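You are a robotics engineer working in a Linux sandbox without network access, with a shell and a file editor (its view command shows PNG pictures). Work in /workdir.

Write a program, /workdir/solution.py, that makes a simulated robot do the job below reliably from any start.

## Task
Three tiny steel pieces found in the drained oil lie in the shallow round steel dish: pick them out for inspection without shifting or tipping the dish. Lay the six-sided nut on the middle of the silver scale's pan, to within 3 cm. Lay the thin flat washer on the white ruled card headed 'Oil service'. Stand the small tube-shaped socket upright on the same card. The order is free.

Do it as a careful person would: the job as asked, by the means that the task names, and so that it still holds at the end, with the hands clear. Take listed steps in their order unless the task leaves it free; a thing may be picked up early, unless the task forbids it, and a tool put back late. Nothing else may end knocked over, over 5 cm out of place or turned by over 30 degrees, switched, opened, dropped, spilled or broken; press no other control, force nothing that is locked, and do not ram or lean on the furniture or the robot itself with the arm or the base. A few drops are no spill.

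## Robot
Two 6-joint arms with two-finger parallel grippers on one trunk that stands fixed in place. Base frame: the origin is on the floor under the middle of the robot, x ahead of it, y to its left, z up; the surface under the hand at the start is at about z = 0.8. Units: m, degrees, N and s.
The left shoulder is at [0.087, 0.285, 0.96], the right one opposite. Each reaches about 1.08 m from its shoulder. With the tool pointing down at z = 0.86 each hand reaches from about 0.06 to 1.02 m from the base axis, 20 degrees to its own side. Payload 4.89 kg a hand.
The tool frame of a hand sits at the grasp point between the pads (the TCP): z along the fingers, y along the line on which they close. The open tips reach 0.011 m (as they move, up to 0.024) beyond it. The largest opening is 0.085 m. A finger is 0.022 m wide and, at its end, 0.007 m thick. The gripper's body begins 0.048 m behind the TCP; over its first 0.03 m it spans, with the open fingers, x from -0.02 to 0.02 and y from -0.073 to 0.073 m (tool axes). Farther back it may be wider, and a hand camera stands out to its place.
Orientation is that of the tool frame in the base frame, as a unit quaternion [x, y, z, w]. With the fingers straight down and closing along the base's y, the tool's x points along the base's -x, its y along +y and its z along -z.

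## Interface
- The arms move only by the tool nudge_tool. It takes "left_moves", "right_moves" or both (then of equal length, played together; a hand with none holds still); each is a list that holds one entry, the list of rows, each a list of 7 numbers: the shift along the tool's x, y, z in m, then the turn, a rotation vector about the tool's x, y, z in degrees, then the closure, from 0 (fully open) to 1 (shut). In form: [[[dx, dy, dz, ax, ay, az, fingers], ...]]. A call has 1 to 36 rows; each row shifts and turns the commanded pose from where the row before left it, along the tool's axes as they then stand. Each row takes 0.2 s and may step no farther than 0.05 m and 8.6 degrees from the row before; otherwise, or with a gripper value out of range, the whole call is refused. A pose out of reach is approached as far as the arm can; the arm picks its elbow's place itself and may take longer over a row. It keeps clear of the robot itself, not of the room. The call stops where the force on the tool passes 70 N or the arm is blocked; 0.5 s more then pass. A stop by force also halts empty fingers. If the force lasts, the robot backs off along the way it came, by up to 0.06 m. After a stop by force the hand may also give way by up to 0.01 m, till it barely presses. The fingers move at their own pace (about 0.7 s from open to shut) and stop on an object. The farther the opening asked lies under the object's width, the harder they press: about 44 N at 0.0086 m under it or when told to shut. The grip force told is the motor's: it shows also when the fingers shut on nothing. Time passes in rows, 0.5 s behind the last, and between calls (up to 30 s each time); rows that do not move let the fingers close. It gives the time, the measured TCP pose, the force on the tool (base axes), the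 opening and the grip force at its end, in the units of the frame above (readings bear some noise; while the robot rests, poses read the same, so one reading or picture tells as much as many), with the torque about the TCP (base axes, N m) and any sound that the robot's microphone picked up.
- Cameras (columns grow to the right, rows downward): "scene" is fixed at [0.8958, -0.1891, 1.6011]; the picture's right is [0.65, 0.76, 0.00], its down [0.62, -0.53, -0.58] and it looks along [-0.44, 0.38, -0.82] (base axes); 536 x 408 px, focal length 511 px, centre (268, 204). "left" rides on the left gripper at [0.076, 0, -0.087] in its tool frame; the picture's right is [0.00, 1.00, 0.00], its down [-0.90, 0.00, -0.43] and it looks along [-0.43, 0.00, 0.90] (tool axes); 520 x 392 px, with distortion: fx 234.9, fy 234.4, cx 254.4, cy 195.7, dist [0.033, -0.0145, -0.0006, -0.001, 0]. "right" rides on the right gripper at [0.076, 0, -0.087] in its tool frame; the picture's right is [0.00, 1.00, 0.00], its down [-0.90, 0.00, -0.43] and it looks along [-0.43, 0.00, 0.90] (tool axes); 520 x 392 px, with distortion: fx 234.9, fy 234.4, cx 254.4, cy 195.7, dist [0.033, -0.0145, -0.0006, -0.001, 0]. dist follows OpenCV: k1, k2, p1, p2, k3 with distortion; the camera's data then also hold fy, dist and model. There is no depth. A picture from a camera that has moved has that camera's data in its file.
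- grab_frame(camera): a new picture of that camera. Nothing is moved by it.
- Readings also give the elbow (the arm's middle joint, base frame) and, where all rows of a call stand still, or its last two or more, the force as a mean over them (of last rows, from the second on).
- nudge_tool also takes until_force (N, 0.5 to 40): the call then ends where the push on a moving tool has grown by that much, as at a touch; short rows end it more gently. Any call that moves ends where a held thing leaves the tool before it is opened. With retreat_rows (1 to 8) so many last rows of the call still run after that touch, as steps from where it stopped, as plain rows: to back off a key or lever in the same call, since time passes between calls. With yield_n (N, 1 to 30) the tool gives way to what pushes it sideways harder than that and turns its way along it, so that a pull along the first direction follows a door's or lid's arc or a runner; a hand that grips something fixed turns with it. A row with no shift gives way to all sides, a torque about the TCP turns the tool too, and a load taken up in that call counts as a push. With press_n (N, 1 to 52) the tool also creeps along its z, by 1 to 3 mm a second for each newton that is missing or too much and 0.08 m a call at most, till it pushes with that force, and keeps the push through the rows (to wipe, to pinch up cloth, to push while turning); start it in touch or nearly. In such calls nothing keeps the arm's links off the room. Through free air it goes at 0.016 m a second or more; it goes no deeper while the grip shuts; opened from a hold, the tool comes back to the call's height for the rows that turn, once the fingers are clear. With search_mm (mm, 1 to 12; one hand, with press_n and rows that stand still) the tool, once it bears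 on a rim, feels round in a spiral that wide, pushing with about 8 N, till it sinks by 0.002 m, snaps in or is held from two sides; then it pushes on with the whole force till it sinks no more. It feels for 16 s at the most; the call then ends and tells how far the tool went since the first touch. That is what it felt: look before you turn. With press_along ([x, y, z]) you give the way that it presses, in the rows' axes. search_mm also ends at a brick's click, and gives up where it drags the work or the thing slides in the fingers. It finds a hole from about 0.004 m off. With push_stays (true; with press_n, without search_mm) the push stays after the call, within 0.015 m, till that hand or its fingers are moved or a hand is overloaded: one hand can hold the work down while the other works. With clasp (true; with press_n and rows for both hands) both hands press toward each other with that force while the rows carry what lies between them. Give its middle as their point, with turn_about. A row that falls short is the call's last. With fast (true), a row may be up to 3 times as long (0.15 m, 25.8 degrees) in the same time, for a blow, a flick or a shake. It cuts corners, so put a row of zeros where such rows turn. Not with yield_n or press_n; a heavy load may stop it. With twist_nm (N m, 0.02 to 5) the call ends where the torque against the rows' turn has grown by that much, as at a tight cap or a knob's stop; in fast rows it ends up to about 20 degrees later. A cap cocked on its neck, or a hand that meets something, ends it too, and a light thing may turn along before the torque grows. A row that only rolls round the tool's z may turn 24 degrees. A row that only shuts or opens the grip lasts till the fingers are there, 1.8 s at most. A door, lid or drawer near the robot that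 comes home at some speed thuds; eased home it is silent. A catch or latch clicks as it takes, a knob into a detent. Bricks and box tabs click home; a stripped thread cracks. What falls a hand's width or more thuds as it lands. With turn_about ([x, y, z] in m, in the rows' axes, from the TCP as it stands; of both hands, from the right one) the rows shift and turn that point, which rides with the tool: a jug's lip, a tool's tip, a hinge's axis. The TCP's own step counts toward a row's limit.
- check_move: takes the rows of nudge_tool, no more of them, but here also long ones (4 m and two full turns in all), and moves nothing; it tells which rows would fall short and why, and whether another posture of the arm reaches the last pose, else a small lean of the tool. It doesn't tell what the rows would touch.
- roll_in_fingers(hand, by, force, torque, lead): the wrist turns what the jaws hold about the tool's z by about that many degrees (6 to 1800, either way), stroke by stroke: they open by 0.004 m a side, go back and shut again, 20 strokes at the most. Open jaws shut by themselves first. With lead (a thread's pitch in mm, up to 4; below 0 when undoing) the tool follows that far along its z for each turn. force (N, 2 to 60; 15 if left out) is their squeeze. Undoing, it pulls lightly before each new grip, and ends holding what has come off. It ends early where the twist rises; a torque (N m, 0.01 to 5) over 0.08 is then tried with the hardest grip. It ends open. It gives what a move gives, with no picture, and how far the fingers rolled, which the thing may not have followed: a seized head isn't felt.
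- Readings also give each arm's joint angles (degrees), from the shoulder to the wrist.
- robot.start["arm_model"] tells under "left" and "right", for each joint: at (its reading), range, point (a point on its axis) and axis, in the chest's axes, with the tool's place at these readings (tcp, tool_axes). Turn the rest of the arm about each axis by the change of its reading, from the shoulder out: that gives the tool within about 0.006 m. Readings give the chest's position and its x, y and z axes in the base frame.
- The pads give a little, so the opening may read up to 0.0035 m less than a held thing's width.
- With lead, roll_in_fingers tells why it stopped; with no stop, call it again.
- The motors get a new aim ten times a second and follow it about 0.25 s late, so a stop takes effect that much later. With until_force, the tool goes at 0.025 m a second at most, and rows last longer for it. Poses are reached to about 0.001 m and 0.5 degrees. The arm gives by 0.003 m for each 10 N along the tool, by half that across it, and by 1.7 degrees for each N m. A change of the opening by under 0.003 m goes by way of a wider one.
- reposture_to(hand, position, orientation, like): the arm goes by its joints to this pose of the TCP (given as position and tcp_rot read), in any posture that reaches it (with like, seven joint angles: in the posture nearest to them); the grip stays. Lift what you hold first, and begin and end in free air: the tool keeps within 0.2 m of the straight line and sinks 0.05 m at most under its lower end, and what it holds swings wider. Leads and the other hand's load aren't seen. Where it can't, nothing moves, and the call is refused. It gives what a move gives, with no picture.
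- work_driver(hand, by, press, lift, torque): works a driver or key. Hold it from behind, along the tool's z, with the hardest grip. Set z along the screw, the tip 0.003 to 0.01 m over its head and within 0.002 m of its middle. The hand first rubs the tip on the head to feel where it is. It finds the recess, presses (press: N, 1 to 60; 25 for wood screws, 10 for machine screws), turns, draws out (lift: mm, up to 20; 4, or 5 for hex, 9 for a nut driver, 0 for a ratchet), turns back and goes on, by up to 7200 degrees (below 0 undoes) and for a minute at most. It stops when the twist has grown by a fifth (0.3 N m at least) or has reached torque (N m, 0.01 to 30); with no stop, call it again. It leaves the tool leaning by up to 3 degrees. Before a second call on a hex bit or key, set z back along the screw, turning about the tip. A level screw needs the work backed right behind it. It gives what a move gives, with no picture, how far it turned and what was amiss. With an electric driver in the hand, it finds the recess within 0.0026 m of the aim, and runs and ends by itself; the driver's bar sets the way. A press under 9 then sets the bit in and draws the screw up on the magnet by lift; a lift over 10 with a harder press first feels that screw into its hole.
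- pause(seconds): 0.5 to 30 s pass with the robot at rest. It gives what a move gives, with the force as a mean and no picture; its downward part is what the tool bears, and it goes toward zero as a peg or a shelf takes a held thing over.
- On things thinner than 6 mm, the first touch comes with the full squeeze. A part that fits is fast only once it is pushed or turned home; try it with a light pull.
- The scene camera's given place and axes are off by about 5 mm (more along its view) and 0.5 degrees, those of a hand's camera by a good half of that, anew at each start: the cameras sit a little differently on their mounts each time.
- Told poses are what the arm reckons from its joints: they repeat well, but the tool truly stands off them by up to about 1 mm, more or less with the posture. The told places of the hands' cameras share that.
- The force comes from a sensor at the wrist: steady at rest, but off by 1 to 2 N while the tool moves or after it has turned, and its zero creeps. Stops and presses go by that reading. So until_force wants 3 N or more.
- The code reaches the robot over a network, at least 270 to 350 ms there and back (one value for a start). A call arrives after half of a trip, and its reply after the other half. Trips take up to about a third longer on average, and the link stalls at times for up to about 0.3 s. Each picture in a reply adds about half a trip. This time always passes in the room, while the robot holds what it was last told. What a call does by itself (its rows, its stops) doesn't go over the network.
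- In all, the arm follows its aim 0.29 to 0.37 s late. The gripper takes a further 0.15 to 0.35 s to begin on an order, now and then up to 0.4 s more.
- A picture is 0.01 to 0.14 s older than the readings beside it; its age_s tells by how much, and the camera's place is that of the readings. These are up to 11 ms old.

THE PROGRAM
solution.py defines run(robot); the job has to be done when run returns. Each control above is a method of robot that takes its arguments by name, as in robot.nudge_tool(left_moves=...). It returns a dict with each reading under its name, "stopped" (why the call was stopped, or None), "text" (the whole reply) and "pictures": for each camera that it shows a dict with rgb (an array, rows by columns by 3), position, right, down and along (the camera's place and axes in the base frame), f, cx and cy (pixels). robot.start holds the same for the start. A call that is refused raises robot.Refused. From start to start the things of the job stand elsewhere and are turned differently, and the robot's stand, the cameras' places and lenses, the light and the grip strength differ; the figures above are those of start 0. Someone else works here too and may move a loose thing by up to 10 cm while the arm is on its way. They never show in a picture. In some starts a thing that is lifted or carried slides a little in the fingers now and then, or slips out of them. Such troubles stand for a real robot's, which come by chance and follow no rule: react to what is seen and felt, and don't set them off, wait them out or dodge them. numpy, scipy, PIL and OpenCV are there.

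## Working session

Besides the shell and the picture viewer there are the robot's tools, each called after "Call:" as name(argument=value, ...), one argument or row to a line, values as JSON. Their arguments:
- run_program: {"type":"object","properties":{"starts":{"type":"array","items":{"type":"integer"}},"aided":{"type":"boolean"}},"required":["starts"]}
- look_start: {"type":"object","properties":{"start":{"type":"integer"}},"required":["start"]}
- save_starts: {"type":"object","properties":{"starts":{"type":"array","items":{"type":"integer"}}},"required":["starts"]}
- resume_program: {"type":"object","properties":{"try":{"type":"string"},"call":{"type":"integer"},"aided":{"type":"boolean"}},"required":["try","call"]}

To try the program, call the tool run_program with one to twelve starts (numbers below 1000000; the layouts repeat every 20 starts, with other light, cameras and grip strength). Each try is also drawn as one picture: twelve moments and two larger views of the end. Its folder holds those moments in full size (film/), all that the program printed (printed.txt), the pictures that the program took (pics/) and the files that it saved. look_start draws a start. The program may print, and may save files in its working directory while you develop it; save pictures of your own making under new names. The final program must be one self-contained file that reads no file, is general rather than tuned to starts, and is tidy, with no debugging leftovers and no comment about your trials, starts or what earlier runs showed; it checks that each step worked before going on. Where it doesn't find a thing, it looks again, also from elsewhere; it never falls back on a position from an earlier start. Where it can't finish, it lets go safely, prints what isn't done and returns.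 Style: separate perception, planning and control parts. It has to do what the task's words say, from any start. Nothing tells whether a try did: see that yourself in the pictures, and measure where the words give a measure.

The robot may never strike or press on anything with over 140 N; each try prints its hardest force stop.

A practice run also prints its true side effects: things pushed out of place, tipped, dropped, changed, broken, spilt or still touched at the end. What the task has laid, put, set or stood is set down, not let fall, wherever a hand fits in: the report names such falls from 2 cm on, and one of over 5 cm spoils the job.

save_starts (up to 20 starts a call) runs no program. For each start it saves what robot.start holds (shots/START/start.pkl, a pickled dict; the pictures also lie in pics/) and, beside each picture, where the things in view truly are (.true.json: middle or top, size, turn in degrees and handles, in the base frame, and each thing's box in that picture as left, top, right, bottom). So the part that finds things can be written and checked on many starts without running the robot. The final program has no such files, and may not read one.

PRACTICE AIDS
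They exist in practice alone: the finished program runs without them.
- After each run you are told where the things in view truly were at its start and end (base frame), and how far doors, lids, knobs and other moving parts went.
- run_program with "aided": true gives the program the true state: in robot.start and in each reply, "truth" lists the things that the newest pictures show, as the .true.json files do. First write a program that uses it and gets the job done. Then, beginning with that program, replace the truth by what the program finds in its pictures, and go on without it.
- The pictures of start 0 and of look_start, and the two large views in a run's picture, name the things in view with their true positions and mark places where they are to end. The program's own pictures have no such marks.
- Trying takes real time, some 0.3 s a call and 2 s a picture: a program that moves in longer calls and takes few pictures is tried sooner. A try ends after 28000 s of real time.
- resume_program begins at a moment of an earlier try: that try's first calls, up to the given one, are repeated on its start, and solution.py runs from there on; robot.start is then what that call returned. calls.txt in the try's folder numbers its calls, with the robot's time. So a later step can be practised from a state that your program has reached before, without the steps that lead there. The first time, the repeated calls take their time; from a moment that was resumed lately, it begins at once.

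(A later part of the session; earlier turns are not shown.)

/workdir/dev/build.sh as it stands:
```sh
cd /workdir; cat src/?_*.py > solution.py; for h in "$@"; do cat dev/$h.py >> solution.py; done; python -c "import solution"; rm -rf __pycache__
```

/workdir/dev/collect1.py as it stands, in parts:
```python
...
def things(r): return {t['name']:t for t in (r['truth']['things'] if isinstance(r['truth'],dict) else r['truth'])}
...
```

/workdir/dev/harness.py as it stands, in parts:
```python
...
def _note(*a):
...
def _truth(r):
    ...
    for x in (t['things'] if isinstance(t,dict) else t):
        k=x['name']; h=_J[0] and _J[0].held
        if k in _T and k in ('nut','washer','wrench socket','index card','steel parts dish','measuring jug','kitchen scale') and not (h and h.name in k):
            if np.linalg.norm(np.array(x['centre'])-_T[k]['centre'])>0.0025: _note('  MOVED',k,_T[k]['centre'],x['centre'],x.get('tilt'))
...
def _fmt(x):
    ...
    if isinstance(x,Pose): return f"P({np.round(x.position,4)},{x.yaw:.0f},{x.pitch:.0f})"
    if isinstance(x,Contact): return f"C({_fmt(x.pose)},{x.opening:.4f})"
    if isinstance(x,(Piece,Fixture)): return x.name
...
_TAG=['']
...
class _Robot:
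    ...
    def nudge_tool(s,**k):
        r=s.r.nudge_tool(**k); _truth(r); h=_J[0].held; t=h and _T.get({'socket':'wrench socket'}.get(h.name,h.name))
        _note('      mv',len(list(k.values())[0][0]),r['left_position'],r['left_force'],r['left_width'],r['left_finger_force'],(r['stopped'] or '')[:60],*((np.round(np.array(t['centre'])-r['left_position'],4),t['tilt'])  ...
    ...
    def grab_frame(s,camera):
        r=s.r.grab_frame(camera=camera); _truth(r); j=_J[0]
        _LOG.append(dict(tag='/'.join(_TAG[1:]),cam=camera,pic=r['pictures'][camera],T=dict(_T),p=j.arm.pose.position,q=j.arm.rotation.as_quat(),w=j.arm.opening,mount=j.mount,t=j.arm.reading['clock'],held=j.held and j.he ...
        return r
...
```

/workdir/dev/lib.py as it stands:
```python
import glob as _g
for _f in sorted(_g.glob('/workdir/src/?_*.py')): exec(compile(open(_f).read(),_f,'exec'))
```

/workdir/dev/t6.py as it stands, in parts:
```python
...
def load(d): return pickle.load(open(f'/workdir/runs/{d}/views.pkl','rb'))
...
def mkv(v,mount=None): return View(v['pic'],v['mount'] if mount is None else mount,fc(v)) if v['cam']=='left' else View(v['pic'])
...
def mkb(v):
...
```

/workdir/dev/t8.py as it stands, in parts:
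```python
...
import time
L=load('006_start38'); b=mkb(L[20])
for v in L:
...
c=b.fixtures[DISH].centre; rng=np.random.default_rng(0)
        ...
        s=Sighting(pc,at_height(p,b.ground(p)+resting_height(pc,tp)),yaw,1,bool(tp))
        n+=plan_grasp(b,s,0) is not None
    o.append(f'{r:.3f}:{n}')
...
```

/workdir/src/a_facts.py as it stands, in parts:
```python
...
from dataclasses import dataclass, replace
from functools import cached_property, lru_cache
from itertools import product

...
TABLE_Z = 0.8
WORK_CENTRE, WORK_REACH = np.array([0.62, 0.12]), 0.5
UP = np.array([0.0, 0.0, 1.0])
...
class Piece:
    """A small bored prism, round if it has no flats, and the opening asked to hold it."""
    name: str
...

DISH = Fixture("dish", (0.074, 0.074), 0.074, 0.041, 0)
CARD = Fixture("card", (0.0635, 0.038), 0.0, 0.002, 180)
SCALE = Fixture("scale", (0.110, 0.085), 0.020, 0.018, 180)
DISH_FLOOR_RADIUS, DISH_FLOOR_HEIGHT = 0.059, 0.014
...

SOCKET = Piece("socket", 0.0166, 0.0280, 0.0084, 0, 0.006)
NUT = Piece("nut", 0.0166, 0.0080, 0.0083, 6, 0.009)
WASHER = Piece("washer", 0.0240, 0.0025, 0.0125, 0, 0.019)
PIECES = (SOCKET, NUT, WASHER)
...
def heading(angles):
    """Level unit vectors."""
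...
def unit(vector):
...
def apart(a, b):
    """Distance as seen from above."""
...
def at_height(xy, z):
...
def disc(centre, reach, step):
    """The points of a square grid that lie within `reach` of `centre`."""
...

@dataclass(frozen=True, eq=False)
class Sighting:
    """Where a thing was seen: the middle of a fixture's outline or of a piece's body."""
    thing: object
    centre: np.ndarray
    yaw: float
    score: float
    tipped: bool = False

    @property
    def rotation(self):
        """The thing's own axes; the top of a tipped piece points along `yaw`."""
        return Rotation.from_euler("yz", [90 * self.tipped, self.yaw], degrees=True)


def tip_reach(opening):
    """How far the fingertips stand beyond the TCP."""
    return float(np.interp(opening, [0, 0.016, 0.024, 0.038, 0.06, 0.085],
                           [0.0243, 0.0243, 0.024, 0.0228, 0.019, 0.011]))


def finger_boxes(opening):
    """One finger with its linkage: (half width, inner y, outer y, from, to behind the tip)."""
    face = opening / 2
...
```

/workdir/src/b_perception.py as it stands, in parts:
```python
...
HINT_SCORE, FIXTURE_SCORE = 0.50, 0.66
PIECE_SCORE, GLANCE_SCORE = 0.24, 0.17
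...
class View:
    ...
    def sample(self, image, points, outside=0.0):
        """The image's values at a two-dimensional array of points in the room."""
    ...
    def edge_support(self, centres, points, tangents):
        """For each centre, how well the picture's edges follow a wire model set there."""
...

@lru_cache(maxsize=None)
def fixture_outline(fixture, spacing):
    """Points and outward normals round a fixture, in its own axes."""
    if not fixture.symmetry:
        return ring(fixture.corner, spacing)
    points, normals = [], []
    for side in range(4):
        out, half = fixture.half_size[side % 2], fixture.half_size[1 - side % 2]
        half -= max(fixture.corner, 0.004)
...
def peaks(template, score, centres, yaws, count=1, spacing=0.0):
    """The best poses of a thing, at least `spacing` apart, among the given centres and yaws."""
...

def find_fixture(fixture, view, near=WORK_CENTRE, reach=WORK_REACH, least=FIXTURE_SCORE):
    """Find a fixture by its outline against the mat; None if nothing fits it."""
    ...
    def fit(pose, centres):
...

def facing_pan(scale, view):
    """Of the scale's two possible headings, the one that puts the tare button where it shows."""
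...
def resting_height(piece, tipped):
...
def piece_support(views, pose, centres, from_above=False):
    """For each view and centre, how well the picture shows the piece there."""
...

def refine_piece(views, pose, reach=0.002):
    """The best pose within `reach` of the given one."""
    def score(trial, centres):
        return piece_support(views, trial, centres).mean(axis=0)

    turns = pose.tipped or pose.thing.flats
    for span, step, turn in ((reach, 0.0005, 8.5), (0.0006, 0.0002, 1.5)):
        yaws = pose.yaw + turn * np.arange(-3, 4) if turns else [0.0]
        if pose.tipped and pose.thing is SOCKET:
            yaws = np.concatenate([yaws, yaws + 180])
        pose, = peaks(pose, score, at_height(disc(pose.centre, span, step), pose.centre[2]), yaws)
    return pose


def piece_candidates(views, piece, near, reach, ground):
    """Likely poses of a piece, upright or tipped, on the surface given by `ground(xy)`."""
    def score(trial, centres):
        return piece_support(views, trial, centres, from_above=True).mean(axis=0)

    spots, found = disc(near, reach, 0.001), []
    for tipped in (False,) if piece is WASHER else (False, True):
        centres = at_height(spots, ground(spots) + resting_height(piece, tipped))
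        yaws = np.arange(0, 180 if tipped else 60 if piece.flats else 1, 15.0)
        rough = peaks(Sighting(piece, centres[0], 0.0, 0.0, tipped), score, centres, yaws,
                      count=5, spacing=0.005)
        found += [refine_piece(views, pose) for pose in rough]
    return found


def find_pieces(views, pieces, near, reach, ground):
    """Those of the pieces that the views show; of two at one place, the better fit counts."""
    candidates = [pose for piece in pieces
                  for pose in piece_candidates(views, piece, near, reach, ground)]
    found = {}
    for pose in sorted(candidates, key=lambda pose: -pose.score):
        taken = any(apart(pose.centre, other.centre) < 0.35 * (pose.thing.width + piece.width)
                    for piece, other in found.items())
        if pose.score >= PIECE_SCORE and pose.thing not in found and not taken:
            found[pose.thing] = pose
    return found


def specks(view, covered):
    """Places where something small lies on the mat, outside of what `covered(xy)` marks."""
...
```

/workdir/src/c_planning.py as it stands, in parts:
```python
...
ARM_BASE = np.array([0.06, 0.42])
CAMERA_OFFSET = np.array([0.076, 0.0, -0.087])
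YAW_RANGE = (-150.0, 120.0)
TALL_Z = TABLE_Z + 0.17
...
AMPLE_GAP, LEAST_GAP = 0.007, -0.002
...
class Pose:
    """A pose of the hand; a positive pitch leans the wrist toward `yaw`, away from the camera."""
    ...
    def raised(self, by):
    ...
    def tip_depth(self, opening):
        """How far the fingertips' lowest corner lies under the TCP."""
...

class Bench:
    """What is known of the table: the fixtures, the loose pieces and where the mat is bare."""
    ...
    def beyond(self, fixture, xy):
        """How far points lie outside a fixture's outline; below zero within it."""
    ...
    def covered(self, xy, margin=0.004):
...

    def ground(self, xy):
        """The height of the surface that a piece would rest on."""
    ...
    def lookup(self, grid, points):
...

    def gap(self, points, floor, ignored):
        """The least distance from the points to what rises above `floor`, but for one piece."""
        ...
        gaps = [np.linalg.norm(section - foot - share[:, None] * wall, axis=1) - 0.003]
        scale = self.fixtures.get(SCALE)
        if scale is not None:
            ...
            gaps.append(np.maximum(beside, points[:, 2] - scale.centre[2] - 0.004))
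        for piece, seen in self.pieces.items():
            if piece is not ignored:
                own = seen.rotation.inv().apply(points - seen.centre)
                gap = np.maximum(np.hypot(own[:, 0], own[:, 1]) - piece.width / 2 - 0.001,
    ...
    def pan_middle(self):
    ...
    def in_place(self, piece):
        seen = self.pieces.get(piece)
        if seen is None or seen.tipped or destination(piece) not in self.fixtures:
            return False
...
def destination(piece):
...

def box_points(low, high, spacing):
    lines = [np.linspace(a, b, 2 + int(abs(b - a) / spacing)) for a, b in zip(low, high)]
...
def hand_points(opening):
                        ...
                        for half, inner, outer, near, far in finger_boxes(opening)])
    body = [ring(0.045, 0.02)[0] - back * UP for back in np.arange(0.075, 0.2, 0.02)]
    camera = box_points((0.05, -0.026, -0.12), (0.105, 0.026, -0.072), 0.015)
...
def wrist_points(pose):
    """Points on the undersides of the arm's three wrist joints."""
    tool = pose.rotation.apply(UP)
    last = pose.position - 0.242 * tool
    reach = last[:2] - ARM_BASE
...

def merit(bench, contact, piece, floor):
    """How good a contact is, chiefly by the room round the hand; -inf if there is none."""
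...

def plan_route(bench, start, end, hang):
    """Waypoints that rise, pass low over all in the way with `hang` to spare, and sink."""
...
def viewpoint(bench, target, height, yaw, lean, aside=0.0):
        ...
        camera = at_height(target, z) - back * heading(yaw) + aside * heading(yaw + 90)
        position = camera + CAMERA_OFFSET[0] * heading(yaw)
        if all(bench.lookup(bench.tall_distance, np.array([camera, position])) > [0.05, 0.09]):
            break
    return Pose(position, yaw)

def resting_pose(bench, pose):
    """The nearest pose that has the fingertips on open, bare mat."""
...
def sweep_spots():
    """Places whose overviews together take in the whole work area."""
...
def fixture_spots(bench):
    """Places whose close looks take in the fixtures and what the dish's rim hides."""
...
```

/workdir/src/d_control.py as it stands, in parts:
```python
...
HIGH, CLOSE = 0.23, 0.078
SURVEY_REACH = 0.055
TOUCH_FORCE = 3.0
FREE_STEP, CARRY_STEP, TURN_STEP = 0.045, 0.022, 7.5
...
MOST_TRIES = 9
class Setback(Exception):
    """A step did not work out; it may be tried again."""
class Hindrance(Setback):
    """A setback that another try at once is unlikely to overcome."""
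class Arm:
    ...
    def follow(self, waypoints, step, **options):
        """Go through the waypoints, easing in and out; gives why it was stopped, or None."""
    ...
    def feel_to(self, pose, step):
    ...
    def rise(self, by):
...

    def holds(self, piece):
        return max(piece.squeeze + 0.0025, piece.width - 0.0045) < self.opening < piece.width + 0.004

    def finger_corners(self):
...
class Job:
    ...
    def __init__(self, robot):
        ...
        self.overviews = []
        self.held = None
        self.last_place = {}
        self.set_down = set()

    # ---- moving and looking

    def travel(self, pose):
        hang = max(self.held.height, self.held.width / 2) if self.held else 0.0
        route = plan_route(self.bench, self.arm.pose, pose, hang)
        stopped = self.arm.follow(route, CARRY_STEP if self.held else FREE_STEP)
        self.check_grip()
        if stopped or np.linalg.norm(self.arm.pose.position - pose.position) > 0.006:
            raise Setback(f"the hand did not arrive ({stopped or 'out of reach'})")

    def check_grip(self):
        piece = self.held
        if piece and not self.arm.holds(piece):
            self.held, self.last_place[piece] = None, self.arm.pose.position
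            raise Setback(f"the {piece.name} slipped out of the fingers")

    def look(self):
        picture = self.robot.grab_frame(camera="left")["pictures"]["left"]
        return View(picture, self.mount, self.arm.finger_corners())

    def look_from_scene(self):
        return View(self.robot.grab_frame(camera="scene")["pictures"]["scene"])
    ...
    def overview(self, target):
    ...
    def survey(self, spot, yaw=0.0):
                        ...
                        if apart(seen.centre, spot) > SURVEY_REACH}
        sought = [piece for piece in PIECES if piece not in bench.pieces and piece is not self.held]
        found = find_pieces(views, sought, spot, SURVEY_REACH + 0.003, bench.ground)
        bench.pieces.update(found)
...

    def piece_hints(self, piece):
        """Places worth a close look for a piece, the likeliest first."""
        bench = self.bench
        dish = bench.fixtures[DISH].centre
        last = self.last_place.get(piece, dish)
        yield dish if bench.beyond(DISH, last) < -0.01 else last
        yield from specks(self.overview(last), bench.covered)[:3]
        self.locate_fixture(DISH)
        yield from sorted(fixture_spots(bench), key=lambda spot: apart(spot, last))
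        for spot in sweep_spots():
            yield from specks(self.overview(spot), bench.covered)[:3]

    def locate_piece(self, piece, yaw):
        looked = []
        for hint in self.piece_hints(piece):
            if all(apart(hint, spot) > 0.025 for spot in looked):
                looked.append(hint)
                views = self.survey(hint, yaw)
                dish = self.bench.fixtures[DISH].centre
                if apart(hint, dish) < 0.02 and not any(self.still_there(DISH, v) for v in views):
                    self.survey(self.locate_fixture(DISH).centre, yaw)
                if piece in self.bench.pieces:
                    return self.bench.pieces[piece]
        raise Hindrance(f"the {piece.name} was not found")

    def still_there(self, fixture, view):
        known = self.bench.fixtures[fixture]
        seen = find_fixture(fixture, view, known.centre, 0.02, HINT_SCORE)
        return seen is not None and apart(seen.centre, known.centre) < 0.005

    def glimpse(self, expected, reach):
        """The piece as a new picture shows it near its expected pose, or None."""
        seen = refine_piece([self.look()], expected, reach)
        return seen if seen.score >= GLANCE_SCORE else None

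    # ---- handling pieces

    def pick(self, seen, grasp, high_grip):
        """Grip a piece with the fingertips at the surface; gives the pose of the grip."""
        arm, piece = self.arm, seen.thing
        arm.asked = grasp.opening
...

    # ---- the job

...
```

```bash
cd /workdir; cp -r src dev/src_v1; python - <<'E'
import re
def sub(f,a,b):
    s=open(f).read(); assert s.count(a)==1,(f,a[:50],s.count(a)); open(f,'w').write(s.replace(a,b))
def between(f,a,b,new):
    s=open(f).read(); i=s.index(a); j=s.index(b,i); open(f,'w').write(s[:i]+new+s[j:])
A,B,C,D=[f'src/{x}.py' for x in ('a_facts','b_perception','c_planning','d_control')]

# ---- facts
sub(A,'''    """A small bored prism, round if it has no flats, and the opening asked to hold it."""''','''    """A small bored prism, round if it has no flats; the grip asks `squeeze` under its width."""''')
sub(A,'0.0084, 0, 0.006)','0.0084, 0, 0.0105)'); sub(A,'0.0083, 6, 0.009)','0.0083, 6, 0.0076)'); sub(A,'0.0125, 0, 0.019)','0.0125, 0, 0.0050)')

# ---- perception
between(B,'def find_fixture(','def facing_pan','''def outline_contrast(view, pose, centres, margin=0.009):
    """For each centre, how much more mat shows just outside a fixture's outline than within."""
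    points, normals = map(pose.rotation.apply, fixture_outline(pose.thing, 0.016))
    inner = np.vstack([points - margin * normals, 0.5 * points[::3]])
    return (view.sample(view.mat, centres[:, None] + points + margin * normals, 0.5).mean(axis=1)
            - view.sample(view.mat, centres[:, None] + inner, 0.5).mean(axis=1))


def outline_fit(view, pose, centres):
    points, normals = map(pose.rotation.apply, fixture_outline(pose.thing, 0.005))
    return (0.6 * outline_contrast(view, pose, centres, 0.004)
            + 0.6 * view.edge_support(centres, points, np.cross(UP, normals)))


def outline_share(view, pose):
    """How much of a fixture's outline lies in the open part of the picture."""
    outline = pose.centre + pose.rotation.apply(fixture_outline(pose.thing, 0.005)[0])
    return view.sample(view.visible, outline[None]).mean()


def find_fixture(fixture, view, near=WORK_CENTRE, reach=WORK_REACH, least=FIXTURE_SCORE):
    """Find a fixture by its outline against the mat; None if nothing fits it."""
    z = TABLE_Z + fixture.height

    def polish(pose):
        for span, step, turn in ((0.008, 0.001, 1.5), (0.0012, 0.0003, 0.3)):
            yaws = pose.yaw + turn * np.arange(-4, 5) if fixture.symmetry else [0.0]
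            nearby = at_height(disc(pose.centre, span, step), z)
            pose, = peaks(pose, partial(outline_fit, view), nearby, yaws)
        return pose

    centres = at_height(disc(near, reach, 0.006), z)
    centres = centres[view.sample(view.mat, centres[:, None], 1.0)[:, 0] < 0.4]
    if not len(centres):
        return None
    rough = peaks(Sighting(fixture, centres[0], 0.0, 0.0), partial(outline_contrast, view), centres,
                  np.arange(0, max(fixture.symmetry, 1), 7.5), count=4, spacing=0.04)
    best = max(map(polish, rough), key=lambda pose: pose.score)
    if best.score < least * max(outline_share(view, best), 0.5):
        return None
    return facing_pan(best, view) if fixture is SCALE else best


def still_there(view, known):
    """Whether the picture shows a fixture where it was seen before."""
    nearby = at_height(disc(known.centre, 0.003, 0.001), known.centre[2])
    return outline_fit(view, known, nearby).max() >= HINT_SCORE * outline_share(view, known)


''')
between(B,'def refine_piece(','def specks(','''def refine_piece(views, pose, reach=0.002):
    """The best pose within `reach` of the given one."""
    def score(trial, centres):
        return piece_support(views, trial, centres).mean(axis=0)

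    turns = pose.tipped or pose.thing.flats
    for span, step, turn in ((reach, 0.0005, 8.5), (0.0006, 0.0002, 1.5)):
        yaws = pose.yaw + turn * np.arange(-3, 4) if turns else [0.0]
        pose, = peaks(pose, score, at_height(disc(pose.centre, span, step), pose.centre[2]), yaws)
    return pose


def find_ends(views, pose):
    """Slide a lying socket along its length, either way round, till its ends and groove fit."""
    centres = pose.centre + np.arange(-0.012, 0.012, 0.0003)[:, None] * heading(pose.yaw)
    best, = peaks(pose, lambda *trial: piece_support(views, *trial).mean(axis=0), centres,
                  [pose.yaw, pose.yaw + 180])
    return refine_piece(views, best, 0.001)


def piece_candidates(views, piece, near, reach, ground):
    """Likely poses of a piece, upright or tipped, on the surface given by `ground(xy)`."""
    def score(trial, centres):
        return piece_support(views, trial, centres, from_above=True).mean(axis=0)

    spots, found = disc(near, reach, 0.001), []
    for tipped in (False,) if piece is WASHER else (False, True):
        centres = at_height(spots, ground(spots) + resting_height(piece, tipped))
        yaws = np.arange(0, 180 if tipped else 60 if piece.flats else 1, 15.0)
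        rough = peaks(Sighting(piece, centres[0], 0.0, 0.0, tipped), score, centres, yaws,
                      count=5, spacing=0.005)
        found += [refine_piece(views, pose) for pose in rough]
    return [find_ends(views, pose) if pose.tipped and piece is SOCKET else pose for pose in found]


def evidence(pose):
    """By how much a fit beats chance; the few edges of a nut on its side fit many things."""
    return pose.score - PIECE_SCORE - 0.08 * (pose.tipped and pose.thing is NUT)


def overlap(one, other):
    def spine(pose):
        half = max(pose.thing.height - pose.thing.width, 0) / 2
        return pose.centre + np.linspace(-half, half, 5)[:, None] * pose.rotation.apply(UP)

    least = 0.35 * (one.thing.width + other.thing.width)
    return apart(spine(one)[:, None], spine(other)).min() < least


def find_pieces(views, pieces, near, reach, ground):
    """Those of the pieces that the views show, in the arrangement that explains them best."""
    choices = [[None] + [pose for pose in piece_candidates(views, piece, near, reach, ground)
                         if evidence(pose) > 0] for piece in pieces]
    arrangements = [list(filter(None, choice)) for choice in product(*choices)]
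    best = max((poses for poses in arrangements
                if not any(overlap(*pair) for pair in combinations(poses, 2))),
               key=lambda poses: sum(map(evidence, poses)))
    return {pose.thing: pose for pose in best}


''')
sub(A,'import cached_property, lru_cache','import cached_property, lru_cache, partial')
sub(A,'import product','import combinations, product')

# ---- planning
between(C,'@dataclass(frozen=True, eq=False)\nclass Contact','class Bench','''@dataclass(frozen=True, eq=False)
class Contact:
    """The hand round a piece that rests on a surface, about to grip it or to let it go.

    `span` is the piece's width between the pads; `turn` is the change of pitch that rights it.
    """
    seen: Sighting
    pose: Pose
    span: float
    turn: float = 0.0
    penalty: float = 0.0
    play: float = 0.0

    @property
    def piece(self):
        return self.seen.thing

    @property
    def opening(self):
        return self.span + self.play


''')
between(C,'    def gap(self','        scale = self.fixtures.get(SCALE)','''    def off_wall(self, points):
        """How far points lie from the dish's wall; below zero on its inner side."""
        dish = self.fixtures[DISH]
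        foot = np.array([DISH_FLOOR_RADIUS + 0.002, TABLE_Z + DISH_FLOOR_HEIGHT])
        wall = np.array([DISH.corner - 0.001, dish.centre[2]]) - foot
        section = np.column_stack([apart(points, dish.centre), points[:, 2]]) - foot
        share = (section @ wall / (wall @ wall)).clip(-0.5, 1)
        return np.copysign(np.linalg.norm(section - share[:, None] * wall, axis=1),
                           section @ [wall[1], -wall[0]])

    def in_sight(self, eye, point):
        return np.abs(self.off_wall(np.linspace(eye, point, 80))).min() > 0.005

    def gap(self, points, seen):
        """The least distance from the points to all that rises round a piece."""
        floor = surface_under(seen)
        off_wall = self.off_wall(points) * np.sign(self.off_wall(seen.centre[None]))
        through = (off_wall > -0.01) & (points[:, 2] < TABLE_Z + DISH.height)
        gaps = [np.where(through, off_wall, np.abs(off_wall)) - 0.003]
''')
sub(C,'''        for piece, seen in self.pieces.items():
            if piece is not ignored:
                own = seen.rotation.inv().apply(points - seen.centre)''','''        for piece, other in self.pieces.items():
            if piece is not seen.thing:
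                own = other.rotation.inv().apply(points - other.centre)''')
sub(C,'''    def ground(self, xy):''','''    def cluttered(self, xy):
        """Where something other than a lost piece explains that no mat shows."""
        return (self.covered(xy) | (self.lookup(self.tall_distance, xy) < 0.015)
                | (self.lookup(self.table, xy) == 0))

    def ground(self, xy):''')
sub(C,'''def box_points(''','''def surface_under(seen):
    return seen.centre[2] - resting_height(seen.thing, seen.tipped)


def arm_reach(z):
    """How far from the arm's base the upright hand gets at this height."""
    return 0.1 + np.sqrt(0.805 ** 2 - (z - 0.72) ** 2)


def box_points(''')
between(C,'@lru_cache(maxsize=None)\ndef hand_points','    body = [ring','''@lru_cache(maxsize=None)
def hand_points(opening, span):
    """Points of the closing fingers, and of the hand's body and camera, in the tool's axes."""
    tip = tip_reach(opening)
    boxes = finger_boxes(opening) + finger_boxes(span)[:1]
    finger = np.vstack([box_points((-half, inner, tip - near), (half, outer, tip - far),
                                   0.004 + near / 4) for half, inner, outer, near, far in boxes])
''')
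between(C,'def merit(','def plan_route(','''def merit(bench, contact):
    """How good a contact is, chiefly by the room round the hand; -inf if there is none."""
    pose = contact.pose
    fingers, body = (pose.position + pose.rotation.apply(points)
                     for points in hand_points(contact.opening, contact.span))
    wrist = wrist_points(pose)
    points = np.vstack([fingers, body, wrist])
    gap = min(bench.gap(points, contact.seen), wrist[:, 2].min() - TABLE_Z - 0.06,
              body[:, 2].min() - surface_under(contact.seen) - 0.005)
    stretch = apart(pose.position - pose.rotation.apply(WRIST_BACK * UP), ARM_BASE)
    if gap < LEAST_GAP or apart(wrist, ARM_BASE).min() < 0.1 or stretch > arm_reach(TABLE_Z + 0.12):
        return -np.inf
    near_tall = (points[:, 2] < TALL_Z) & (bench.lookup(bench.tall_distance, points) < 0.02)
    off_table = 1 - bench.lookup(bench.table, wrist).mean() if pose.pitch else 0.0
    return (min(gap, AMPLE_GAP) - contact.penalty - 0.01 * off_table
            - 0.03 * near_tall.any() - 0.1 * near_tall.mean())


def ranked(bench, contacts):
    """The contacts for which there is room, the best first."""
    merits = np.array([merit(bench, contact) for contact in contacts])
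    return [contacts[i] for i in np.argsort(-merits) if merits[i] > -np.inf]


def usable_yaws(yaws):
    yaws = (np.asarray(yaws, float) + 180) % 360 - 180
    return yaws[(yaws >= YAW_RANGE[0]) & (yaws <= YAW_RANGE[1])]


def grasp_attitudes(seen):
    """Ways to hold a piece; the hand leans toward the top of a tipped one to right it."""
    piece = seen.thing
    corners = piece.width / np.cos(np.pi / piece.flats) if piece.flats else piece.width
    if seen.tipped:
        for top, pitch in product((0, 180) if piece.flats else (0,), (-40, -32, 50, 58)):
            for yaw in usable_yaws([seen.yaw + top + 180 * (pitch < 0)]):
                yield Contact(seen, Pose(seen.centre, yaw, pitch), corners, -np.copysign(90, pitch))
        ways = [((0, 180), corners, 0.012), ((90, 270), piece.height, 0.014)]
    elif piece.flats:
        ways = [(range(0, 360, 60), piece.width, 0.0), (range(0, 360, 15), corners, 0.004)]
    else:
        ways = [(range(0, 360, 10), piece.width, 0.0)]
    for (turns, span, penalty), pitch in product(ways, (0, -15, 15, -30, 30, 45)):
        for yaw in usable_yaws(seen.yaw + np.array(turns)):
            yield Contact(seen, Pose(seen.centre, yaw, pitch), span,
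                          penalty=penalty + 0.004 * bool(pitch) + 1e-4 * abs(pitch))


def grasp_shifts(grasp):
    """(shift, penalty) for the TCP along its heading, such that the pads cover the piece."""
    lean = np.radians(abs(grasp.pose.pitch))
    if not lean:
        return [(shift, 0.7 * abs(shift)) for shift in (0, -0.004, 0.004, -0.006, 0.006, -0.008, 0.008)]
    middle = resting_height(grasp.piece, grasp.seen.tipped)
    corner = tip_reach(grasp.span) * np.sin(lean) - 0.011 * np.cos(lean)
    past_corner = (max(0.022 * np.cos(lean) - 0.010, 0.006) if grasp.turn
                   else min(middle / 2 / np.tan(lean), 0.011 - middle * np.tan(lean)))
    return [(np.sign(grasp.pose.pitch) * (corner + past_corner), 0.0)]


def plan_grasp(bench, seen, failed=()):
    """The best way, unlike those that failed, to set the open fingers down round a piece."""
    contacts = []
    for grasp in grasp_attitudes(seen):
        yaw, pitch = grasp.pose.yaw, grasp.pose.pitch
        repeats = sum(apart(old.seen.centre, seen.centre) < 0.01 and abs(old.pose.yaw - yaw) < 25
                      and abs(old.pose.pitch - pitch) < 20 for old in failed)
        for (shift, cost), play in product(grasp_shifts(grasp), (0.011, 0.007, 0.005)):
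            pose = Pose(at_height(seen.centre + shift * heading(yaw), surface_under(seen)), yaw, pitch)
            penalty = cost + 0.4 * (0.011 - play) + 0.006 * repeats + 1e-5 * abs(yaw)
            contacts.append(replace(grasp, pose=pose.raised(pose.tip_depth(grasp.span + play)),
                                    play=play, penalty=grasp.penalty + penalty))
    return next(iter(ranked(bench, contacts)), None)


def goal_spots(bench, piece):
    """(spot, penalty) for a piece; the socket likes the half of the card farther from the dish."""
    if piece is NUT:
        return [(bench.pan_middle(), 0.0)]
    card = bench.fixtures[CARD]
    away = heading(card.yaw)
    away *= np.copysign(1, away @ (card.centre - bench.fixtures[DISH].centre))
    liked = 0.022 if piece is SOCKET else -0.022
    spots = [(card.centre + along * away, 0.05 * abs(along - liked))
             for along in (-0.04, -0.022, 0.0, 0.022, 0.04)]
    others = [seen for other, seen in bench.pieces.items() if other is not piece]
    return [(spot, penalty) for spot, penalty in spots
            if all(apart(spot, seen.centre) > 0.032 for seen in others)]


def release_at(grasp, spot, yaw, penalty):
    """The contact that leaves a gripped piece on a spot, with the hand turned to `yaw`."""
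    seen, held_at = grasp.seen, grasp.pose
    tipped = seen.tipped and not grasp.turn
    resting = Sighting(grasp.piece, spot + resting_height(grasp.piece, tipped) * UP,
                       yaw + (30 if grasp.turn else seen.yaw - held_at.yaw), 0.0, tipped)
    in_hand = held_at.rotation.inv().apply(seen.centre - held_at.position) * [1, 0, 1]
    pose = Pose(spot, yaw, held_at.pitch + grasp.turn)
    position = resting.centre - pose.rotation.apply(in_hand)
    position[2] = max(position[2], spot[2] + pose.tip_depth(grasp.span))
    return replace(grasp, seen=resting, pose=replace(pose, position=position), penalty=penalty)


def plan_release(bench, grasp):
    """The best way to set a gripped piece on its goal: upright, or else ready to be righted."""
    def will_do(release):
        following = release.seen.tipped and plan_grasp(bench, release.seen)
        return not release.seen.tipped or (following and following.turn)

    contacts = [release_at(grasp, spot, yaw, penalty + 1e-5 * abs(yaw)) for (spot, penalty), yaw
                in product(goal_spots(bench, grasp.piece), usable_yaws(np.arange(0, 360, 10)))]
    return next(filter(will_do, ranked(bench, contacts)), None)


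''')
sub(C,'last = pose.position - 0.242 * tool','last = pose.position - WRIST_BACK * tool')
sub(C,'YAW_RANGE = (-150.0','WRIST_BACK = 0.242\nYAW_RANGE = (-150.0')
sub(C,'''        position = camera + CAMERA_OFFSET[0] * heading(yaw)
''','''        position = camera + CAMERA_OFFSET[0] * heading(yaw)
        excess = max(apart(position, ARM_BASE) - arm_reach(z), 0)
        position[:2] -= excess * unit(position[:2] - ARM_BASE)
''')

# ---- control
sub(D,'''    def holds(self, piece):
        return max(piece.squeeze + 0.0025, piece.width - 0.0045) < self.opening < piece.width + 0.004
''','''    def holds(self, grasp):
        return -min(grasp.piece.squeeze - 0.0025, 0.0045) < self.opening - grasp.span < 0.004
''')
sub(D,'''        self.held = None
        self.last_place = {}
''','''        self.held = None
        self.failed_grasps = []
        self.last_place = {}
''')
between(D,'    def travel(self','    def look(self)','''    def travel(self, pose):
        start = self.arm.pose
        hang = max(self.held.piece.height, self.held.piece.width / 2) if self.held else 0.0
        route = plan_route(self.bench, start, pose, hang)
        stopped = self.arm.follow(route, CARRY_STEP if self.held else FREE_STEP)
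        self.check_grip(start)
        if stopped or np.linalg.norm(self.arm.pose.position - pose.position) > 0.006:
            raise Setback(f"the hand did not arrive ({stopped or 'out of reach'})")

    def check_grip(self, came_from):
        """A slip is felt late, so a lost piece is sought a little way back."""
        if self.held and not self.arm.holds(self.held):
            piece, self.held = self.held.piece, None
            back = came_from.position - self.arm.pose.position
            self.last_place[piece] = (self.arm.pose.position
                                      + back * SLIP_LAG / max(np.linalg.norm(back), SLIP_LAG))
            raise Setback(f"the {piece.name} slipped out of the fingers")

''')
sub(D,'TOUCH_FORCE = 3.0','SLIP_LAG = 0.07\nTOUCH_FORCE = 3.0')
sub(D,'''        sought = [piece for piece in PIECES if piece not in bench.pieces and piece is not self.held]
''','''        elsewhere = [*bench.pieces, self.held and self.held.piece]
        sought = [piece for piece in PIECES if piece not in elsewhere]
''')
between(D,'    def piece_hints(','    # ---- the job','''    def piece_hints(self, piece):
        """Places worth a close look for a piece, the likeliest first."""
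        bench = self.bench
        last = self.last_place.get(piece, bench.fixtures[DISH].centre)
        if bench.beyond(DISH, last) < -0.005:
            yield bench.fixtures[DISH].centre
        elif piece in bench.pieces or bench.covered(last):
            yield last
        nearby = [spot for spot in specks(self.overview(last), bench.cluttered)
                  if apart(spot, last) < 0.2]
        yield from nearby[:3]
        yield last
        self.locate_fixture(DISH)
        yield from sorted(fixture_spots(bench), key=lambda spot: apart(spot, last))
        for spot in sweep_spots():
            yield from specks(self.overview(spot), bench.cluttered)[:3]

    def locate_piece(self, piece, yaw):
        looked = []
        for hint in self.piece_hints(piece):
            in_reach = apart(hint, ARM_BASE) < arm_reach(TABLE_Z)
            if in_reach and all(apart(hint, spot) > 0.025 for spot in looked):
                looked.append(hint)
                views = self.survey(hint, yaw)
                dish = self.bench.fixtures[DISH]
                if apart(hint, dish.centre) < 0.02 and not any(still_there(v, dish) for v in views):
                    self.survey(self.locate_fixture(DISH).centre, yaw)
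                seen = self.bench.pieces.get(piece)
                if seen and apart(hint, dish.centre) >= 0.02 and apart(hint, seen.centre) > 0.025:
                    self.survey(seen.centre, yaw)
                if piece in self.bench.pieces:
                    return self.bench.pieces[piece]
        raise Hindrance(f"the {piece.name} was not found")

    def glimpse(self, expected, reach):
        """The piece as a new picture shows it near its expected pose; None if it is not there."""
        view = self.look()
        if not self.bench.in_sight(view.eye, expected.centre):
            return expected
        seen = refine_piece([view], expected, reach)
        return seen if seen.score >= GLANCE_SCORE else None

    # ---- handling pieces

    def pick(self, grasp, high_grip):
        """Grip a piece, with the fingertips at the surface or a little over it."""
        arm, piece = self.arm, grasp.piece
        arm.asked = grasp.opening
        self.travel(grasp.pose.raised(0.036))
        for height in (0.036, 0.01):
            if arm.feel_to(grasp.pose.raised(height), 0.003):
                raise Setback(f"the fingers met something over the {piece.name}")
            if not self.glimpse(grasp.seen, 0.002):
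                raise Setback(f"the {piece.name} is no longer where it was seen")
        if not arm.feel_to(grasp.pose.raised(-0.006), 0.0013):
            raise Setback(f"the fingers found no surface under the {piece.name}")
        if arm.pose.position[2] - grasp.pose.position[2] > (0.002 if piece is WASHER else 0.0045):
            raise Setback(f"the fingers met something beside the {piece.name}")
        if piece is not WASHER:
            arm.rise(0.004 if high_grip else 0.0015)
        arm.ease_fingers(grasp.span - piece.squeeze)
        if not arm.holds(grasp):
            arm.ease_fingers(grasp.opening, 0.003)
            raise Setback(f"the fingers did not get hold of the {piece.name}")
        self.held = replace(grasp, pose=replace(grasp.pose, position=arm.pose.position))
        self.set_down.discard(piece)
        del self.bench.pieces[piece]

    def lower(self, pose):
        """Lower the held piece till it bears; it may hang lower in the fingers than it did."""
        arm, slack = self.arm, self.held.piece.height + 0.002
        touched = arm.feel_to(pose.raised(0.006), 0.0025)
        for _ in range(4):
            self.check_grip(pose)
            before = arm.pose.position[2] if touched else np.inf
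            touched = arm.feel_to(pose.raised(-0.008), 0.0013)
            early = arm.pose.position[2] - pose.position[2]
            if not touched or early < 0.002 or before - arm.pose.position[2] < 0.001:
                break
        self.check_grip(pose)
        return touched and early < slack

    def let_go(self):
        grasp, self.held = self.held, None
        self.last_place[grasp.piece] = self.arm.pose.position
        self.arm.ease_fingers(grasp.opening, 0.0015)
        self.arm.rise(0.04)

    def deliver(self):
        """Carry the held piece to its goal, set it down and see that it rests there."""
        bench, piece = self.bench, self.held.piece
        fixture = destination(piece)
        for attempt in range(3):
            if attempt:
                self.survey(self.locate_fixture(fixture).centre)
            release = plan_release(bench, self.held)
            if release is None:
                continue
            self.travel(release.pose.raised(0.04))
            in_doubt = not attempt and not release.pose.pitch
            if in_doubt and not still_there(self.look(), bench.fixtures[fixture]):
                continue
            if self.lower(release.pose):
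                break
        else:
            raise Hindrance(f"there is no room for the {piece.name} on the {fixture.name}")
        self.let_go()
        self.set_down.add(piece)
        resting = self.glimpse(release.seen, 0.005)
        if resting:
            bench.pieces[piece], self.last_place[piece] = resting, resting.centre

    def free_hand(self):
        """Set down whatever is held on the nearest level, open place and lift the hand."""
        if self.held:
            try:
                pose = resting_pose(self.bench, self.arm.pose)
                self.travel(pose.raised(0.04))
                self.lower(pose)
            except Setback:
                if self.held:
                    self.arm.feel_to(self.arm.pose.raised(-0.3), 0.003)
            if self.held:
                self.let_go()
        short = TABLE_Z + CLOSE - self.arm.pose.position[2]
        if short > 0.003:
            self.arm.rise(short)

    def handle(self, piece, tries):
        """Bring one piece to its goal; each new try looks and grips from another side."""
        seen = self.locate_piece(piece, (0.0, -20.0, 20.0)[tries % 3])
        if self.done(piece):
            return
        grasp = plan_grasp(self.bench, seen, self.failed_grasps)
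        if grasp is None:
            raise Hindrance(f"there is no room for the fingers round the {piece.name}")
        standing = piece is SOCKET and not seen.tipped
        try:
            self.pick(grasp, high_grip=not grasp.pose.pitch and (standing or tries % 3 == 2))
        except Setback:
            self.failed_grasps.append(grasp)
            raise
        self.deliver()

''')
sub(C,"if seen is None or seen.tipped or destination(piece) not in self.fixtures:","if seen is None or seen.tipped:")

H='dev/harness.py'
s=open(H).read()
s=s.replace("h=_J[0] and _J[0].held","h=_J[0] and _J[0].held and _J[0].held.piece").replace("h=_J[0].held;","h=_J[0].held and _J[0].held.piece;").replace("j.held and j.held.name","j.held and j.held.piece.name")
s=s.replace('''f"C({_fmt(x.pose)},{x.opening:.4f})"''','''f"C({_fmt(x.pose)},span{x.span:.4f},play{x.play},turn{x.turn},off{apart(x.pose.position,x.seen.centre):.3f},r{apart(x.seen.centre,_J[0].bench.fixtures[DISH].centre):.3f})"''')
open(H,'w').write(s)
E
sed -i 's/plan_grasp(b,s,0) is not None/(lambda g: (g is not None)+100*bool(g and g.turn))(plan_grasp(b,s))/' dev/t8.py; cd dev; python t8.py
cat > t9.py <<'E'
from t6 import *
for d in ('006_start31','006_start32','006_start38','006_start39'):
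  L=load(d); o=[]
  for v in L:
    if v['tag']=='deliver' or (v['tag']=='survey' and apart(v['p'],v['fix']['dish'][0])<0.045 and v['t']<50):
        f=DISH if v['tag']=='survey' else SCALE if v['held']=='nut' else CARD; k=mkb(v).fixtures[f]; w=mkv(v); r=[]
        for sh in ((0,0,0),(0.01,0,0),(0,0.01,0),(0.03,0,0),(0,0.03,0)):
            kk=replace(k,centre=k.centre+sh); r.append(outline_fit(w,kk,at_height(disc(kk.centre,0.003,0.001),k.centre[2])).max()/outline_share(w,kk))
        print(d[-2:],f.name,round(outline_share(w,k),2),np.round(r,2))
L=load('006_start38')
for i0 in (32,36,40,47):
    vs=[mkv(v) for v in L[i0:i0+3]]; b=mkb(L[i0]); c=b.fixtures[DISH].centre
    print([(p.thing.name,p.tipped,p.centre.round(4)[:2],round(p.yaw)%360,round(p.score,2)) for p in find_pieces(vs,PIECES,c,0.058,b.ground).values()],L[i0]['T']['wrench socket']['centre'])
E
python t9.py
```

```text
socket 0 0.020:12 0.035:12 0.045:12 0.053:4 0.074:0 0.085:12 0.100:12 0.120:12 0.35
socket 1 0.020:912 0.035:612 0.045:211 0.053:0 0.074:11 0.085:211 0.100:412 0.120:1012 0.05
nut 0 0.020:12 0.035:12 0.045:12 0.053:1 0.074:0 0.085:12 0.100:12 0.120:12 0.32
nut 1 0.020:1112 0.035:912 0.045:412 0.053:103 0.074:203 0.085:110 0.100:812 0.120:612 0.05
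washer 0 0.020:12 0.035:12 0.045:12 0.050:12 0.077:4 0.085:12 0.100:12 0.120:12 0.34
31 dish 0.86 [1.   0.51 0.52 0.22 0.21]
31 dish 0.89 [0.92 0.42 0.47 0.21 0.22]
31 dish 0.83 [0.96 0.47 0.54 0.23 0.29]
31 card 0.82 [ 1.04  0.27  0.27 -0.01  0.11]
31 scale 0.49 [0.98 1.07 0.23 0.62 0.2 ]
31 card 0.68 [ 1.09  0.2   0.31 -0.04  0.03]
32 dish 0.81 [1.   0.39 0.45 0.21 0.21]
32 dish 0.87 [0.96 0.34 0.43 0.19 0.22]
32 dish 0.83 [1.   0.43 0.48 0.21 0.28]
32 card 0.67 [ 1.04  0.5   0.26 -0.03  0.08]
32 scale 0.5 [0.94 1.01 0.19 0.54 0.21]
32 card 0.83 [1.11 0.55 0.31 0.08 0.1 ]
38 dish 0.85 [0.98 0.47 0.5  0.22 0.2 ]
38 dish 0.89 [0.97 0.4  0.44 0.22 0.24]
38 dish 0.83 [0.95 0.42 0.5  0.23 0.28]
38 scale 0.52 [0.97 1.   0.19 0.59 0.17]
38 card 0.82 [1.01 0.49 0.56 0.45 0.49]
39 dish 0.86 [0.97 0.52 0.39 0.23 0.23]
39 dish 0.89 [0.97 0.47 0.41 0.2  0.29]
39 dish 0.86 [0.96 0.51 0.41 0.22 0.27]
39 card 0.82 [1.03 0.57 0.31 0.2  0.1 ]
39 scale 0.52 [0.98 1.04 0.18 0.57 0.17]
39 card 0.71 [ 1.1   0.57  0.26  0.09 -0.01]
[('socket', True, array([ 0.5573, -0.031 ]), 293, 0.38), ('nut', False, array([ 0.58  , -0.0478]), 28, 0.36), ('washer', False, array([0.5713, 0.0117]), 0, 0.68)] [0.557, -0.032, 0.821]
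[('socket', True, array([ 0.5555, -0.0333]), 292, 0.39), ('nut', False, array([ 0.5802, -0.0477]), 32, 0.34), ('washer', False, array([0.5712, 0.0117]), 0, 0.62)] [0.556, -0.034, 0.821]
[('socket', True, array([ 0.5549, -0.0351]), 292, 0.44), ('nut', False, array([ 0.5798, -0.0479]), 26, 0.37), ('washer', False, array([0.5712, 0.0117]), 0, 0.63)] [0.555, -0.036, 0.821]
[('socket', True, array([ 0.5553, -0.0354]), 290, 0.42), ('washer', False, array([0.5713, 0.0118]), 0, 0.66)] [0.555, -0.036, 0.821]
```

```bash
cd /workdir; cat > dev/ed.py <<'E'
def sub(f,a,b):
    s=open(f).read(); assert s.count(a)==1,(f,a[:50],s.count(a)); open(f,'w').write(s.replace(a,b))
def between(f,a,b,new):
    s=open(f).read(); i=s.index(a); j=s.index(b,i); open(f,'w').write(s[:i]+new+s[j:])
A,B,C,D=[f'/workdir/src/{x}.py' for x in ('a_facts','b_perception','c_planning','d_control')]
E
cd dev; python - <<'E'
from ed import *
sub(B,'>= HINT_SCORE * outline_share','>= FIXTURE_SCORE * outline_share')
sub(C,'DISH_FLOOR_RADIUS + 0.002','DISH_FLOOR_RADIUS + 0.003')
sub(C,'np.abs(off_wall)) - 0.003]','np.abs(off_wall)) - 0.0025]')
sub(C,'''        return [(shift, 0.7 * abs(shift)) for shift in (0, -0.004, 0.004, -0.006, 0.006, -0.008, 0.008)]''',
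'''        shifts = 0.001 * np.array([0, -4, 4, -6, 6, -8, 8, -9.5, 9.5])
        return list(zip(shifts, 0.4 * np.abs(shifts) + 60 * shifts ** 2))''')
sub(C,'return (min(gap, AMPLE_GAP) - contact','return (min(gap, AMPLE_GAP) + 1.5 * min(gap, 0) - contact')
E
python t8.py
cat > slip.py <<'E'

# dev only: open the fingers in mid-carry to practise the recovery
_RNG=[None]; _LEFT={'socket':3,'nut':3,'washer':3}; MOST_TRIES=18
_nudge=_Robot.nudge_tool
def _slipping(s,**k):
    j=_J[0]
    if _RNG[0] is None: _RNG[0]=np.random.default_rng(int(s.start['pictures']['scene']['rgb'].sum())+SEED)
    g=_RNG[0]
    if j.held and _TAG[-1]=='deliver' and 'left_moves' in k and len(k['left_moves'][0])>7 and _LEFT[j.held.piece.name] and np.abs(np.array(k['left_moves'][0])[:,:3]).sum()>0.03:
        _LEFT[j.held.piece.name]-=1
        rows=[list(r) for r in k['left_moves'][0]]; n=len(rows)
        i=int(g.integers(0,min(n,5))) if g.random()<0.6 else int(g.integers(0,n-1))
        f=rows[0][6]; rows=(rows+[[0]*6+[f] for _ in range(5)])[:i+5]
        for r in rows[i:]: r[6]=float(1-(j.held.span+0.006)/0.085)
        _note('DROP',j.held.piece.name,i,n)
        _nudge(s,left_moves=[rows]); r=dict(_nudge(s,left_moves=[[[0]*6+[f]]*3])); r['stopped']='dropped'
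        t=_T[{'socket':'wrench socket'}.get(j.held.piece.name,j.held.piece.name)]
        _note('LANDED',t['centre'],'tilt',t['tilt'],'r',apart(t['centre'],_T['steel parts dish']['centre']).round(3))
        return r
    return _nudge(s,**k)
_Robot.nudge_tool=_slipping
SEED=0
E
cat > ends.py <<'E'
import sys,pickle,glob,numpy as np,collections
for d in sorted(glob.glob(f'/workdir/runs/{sys.argv[1]}_*')):
    try: L=pickle.load(open(d+'/views.pkl','rb'))
    except Exception as e: print(d,e); continue
    a,b=L[8]['T'],L[-1]['T']; c=lambda T,k: np.array(T[k].get('centre',T[k].get('top')))
    print(d[-3:],'t',round(L[-1]['t']),'dish',(1e3*np.linalg.norm(c(a,'steel parts dish')-c(b,'steel parts dish'))).round(1),'card',(1e3*np.linalg.norm(c(a,'index card')-c(b,'index card'))).round(1),
      *[f"{k[-6:]}:{1e3*np.linalg.norm((c(b,k)-c(b,g))[:2]):.0f}/{b[k]['tilt']}" for k,g in (('wrench socket','index card'),('nut','kitchen scale pan'),('washer','index card'))])
    print('    ',dict(collections.Counter(l.strip().replace('Trying again: the ','') for l in open(d+'/printed.txt') if not l.startswith('Done'))))
E
cd ..; sh dev/build.sh harness slip
```

```text
socket 0 0.020:12 0.035:12 0.045:12 0.053:12 0.074:0 0.085:12 0.100:12 0.120:12 0.4
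socket 1 0.020:912 0.035:712 0.045:212 0.053:12 0.074:11 0.085:211 0.100:412 0.120:1012 0.05
nut 0 0.020:12 0.035:12 0.045:12 0.053:12 0.074:0 0.085:12 0.100:12 0.120:12 0.34
nut 1 0.020:1112 0.035:912 0.045:512 0.053:104 0.074:202 0.085:110 0.100:812 0.120:612 0.05
washer 0 0.020:12 0.035:12 0.045:12 0.050:12 0.077:4 0.085:12 0.100:12 0.120:12 0.43
```

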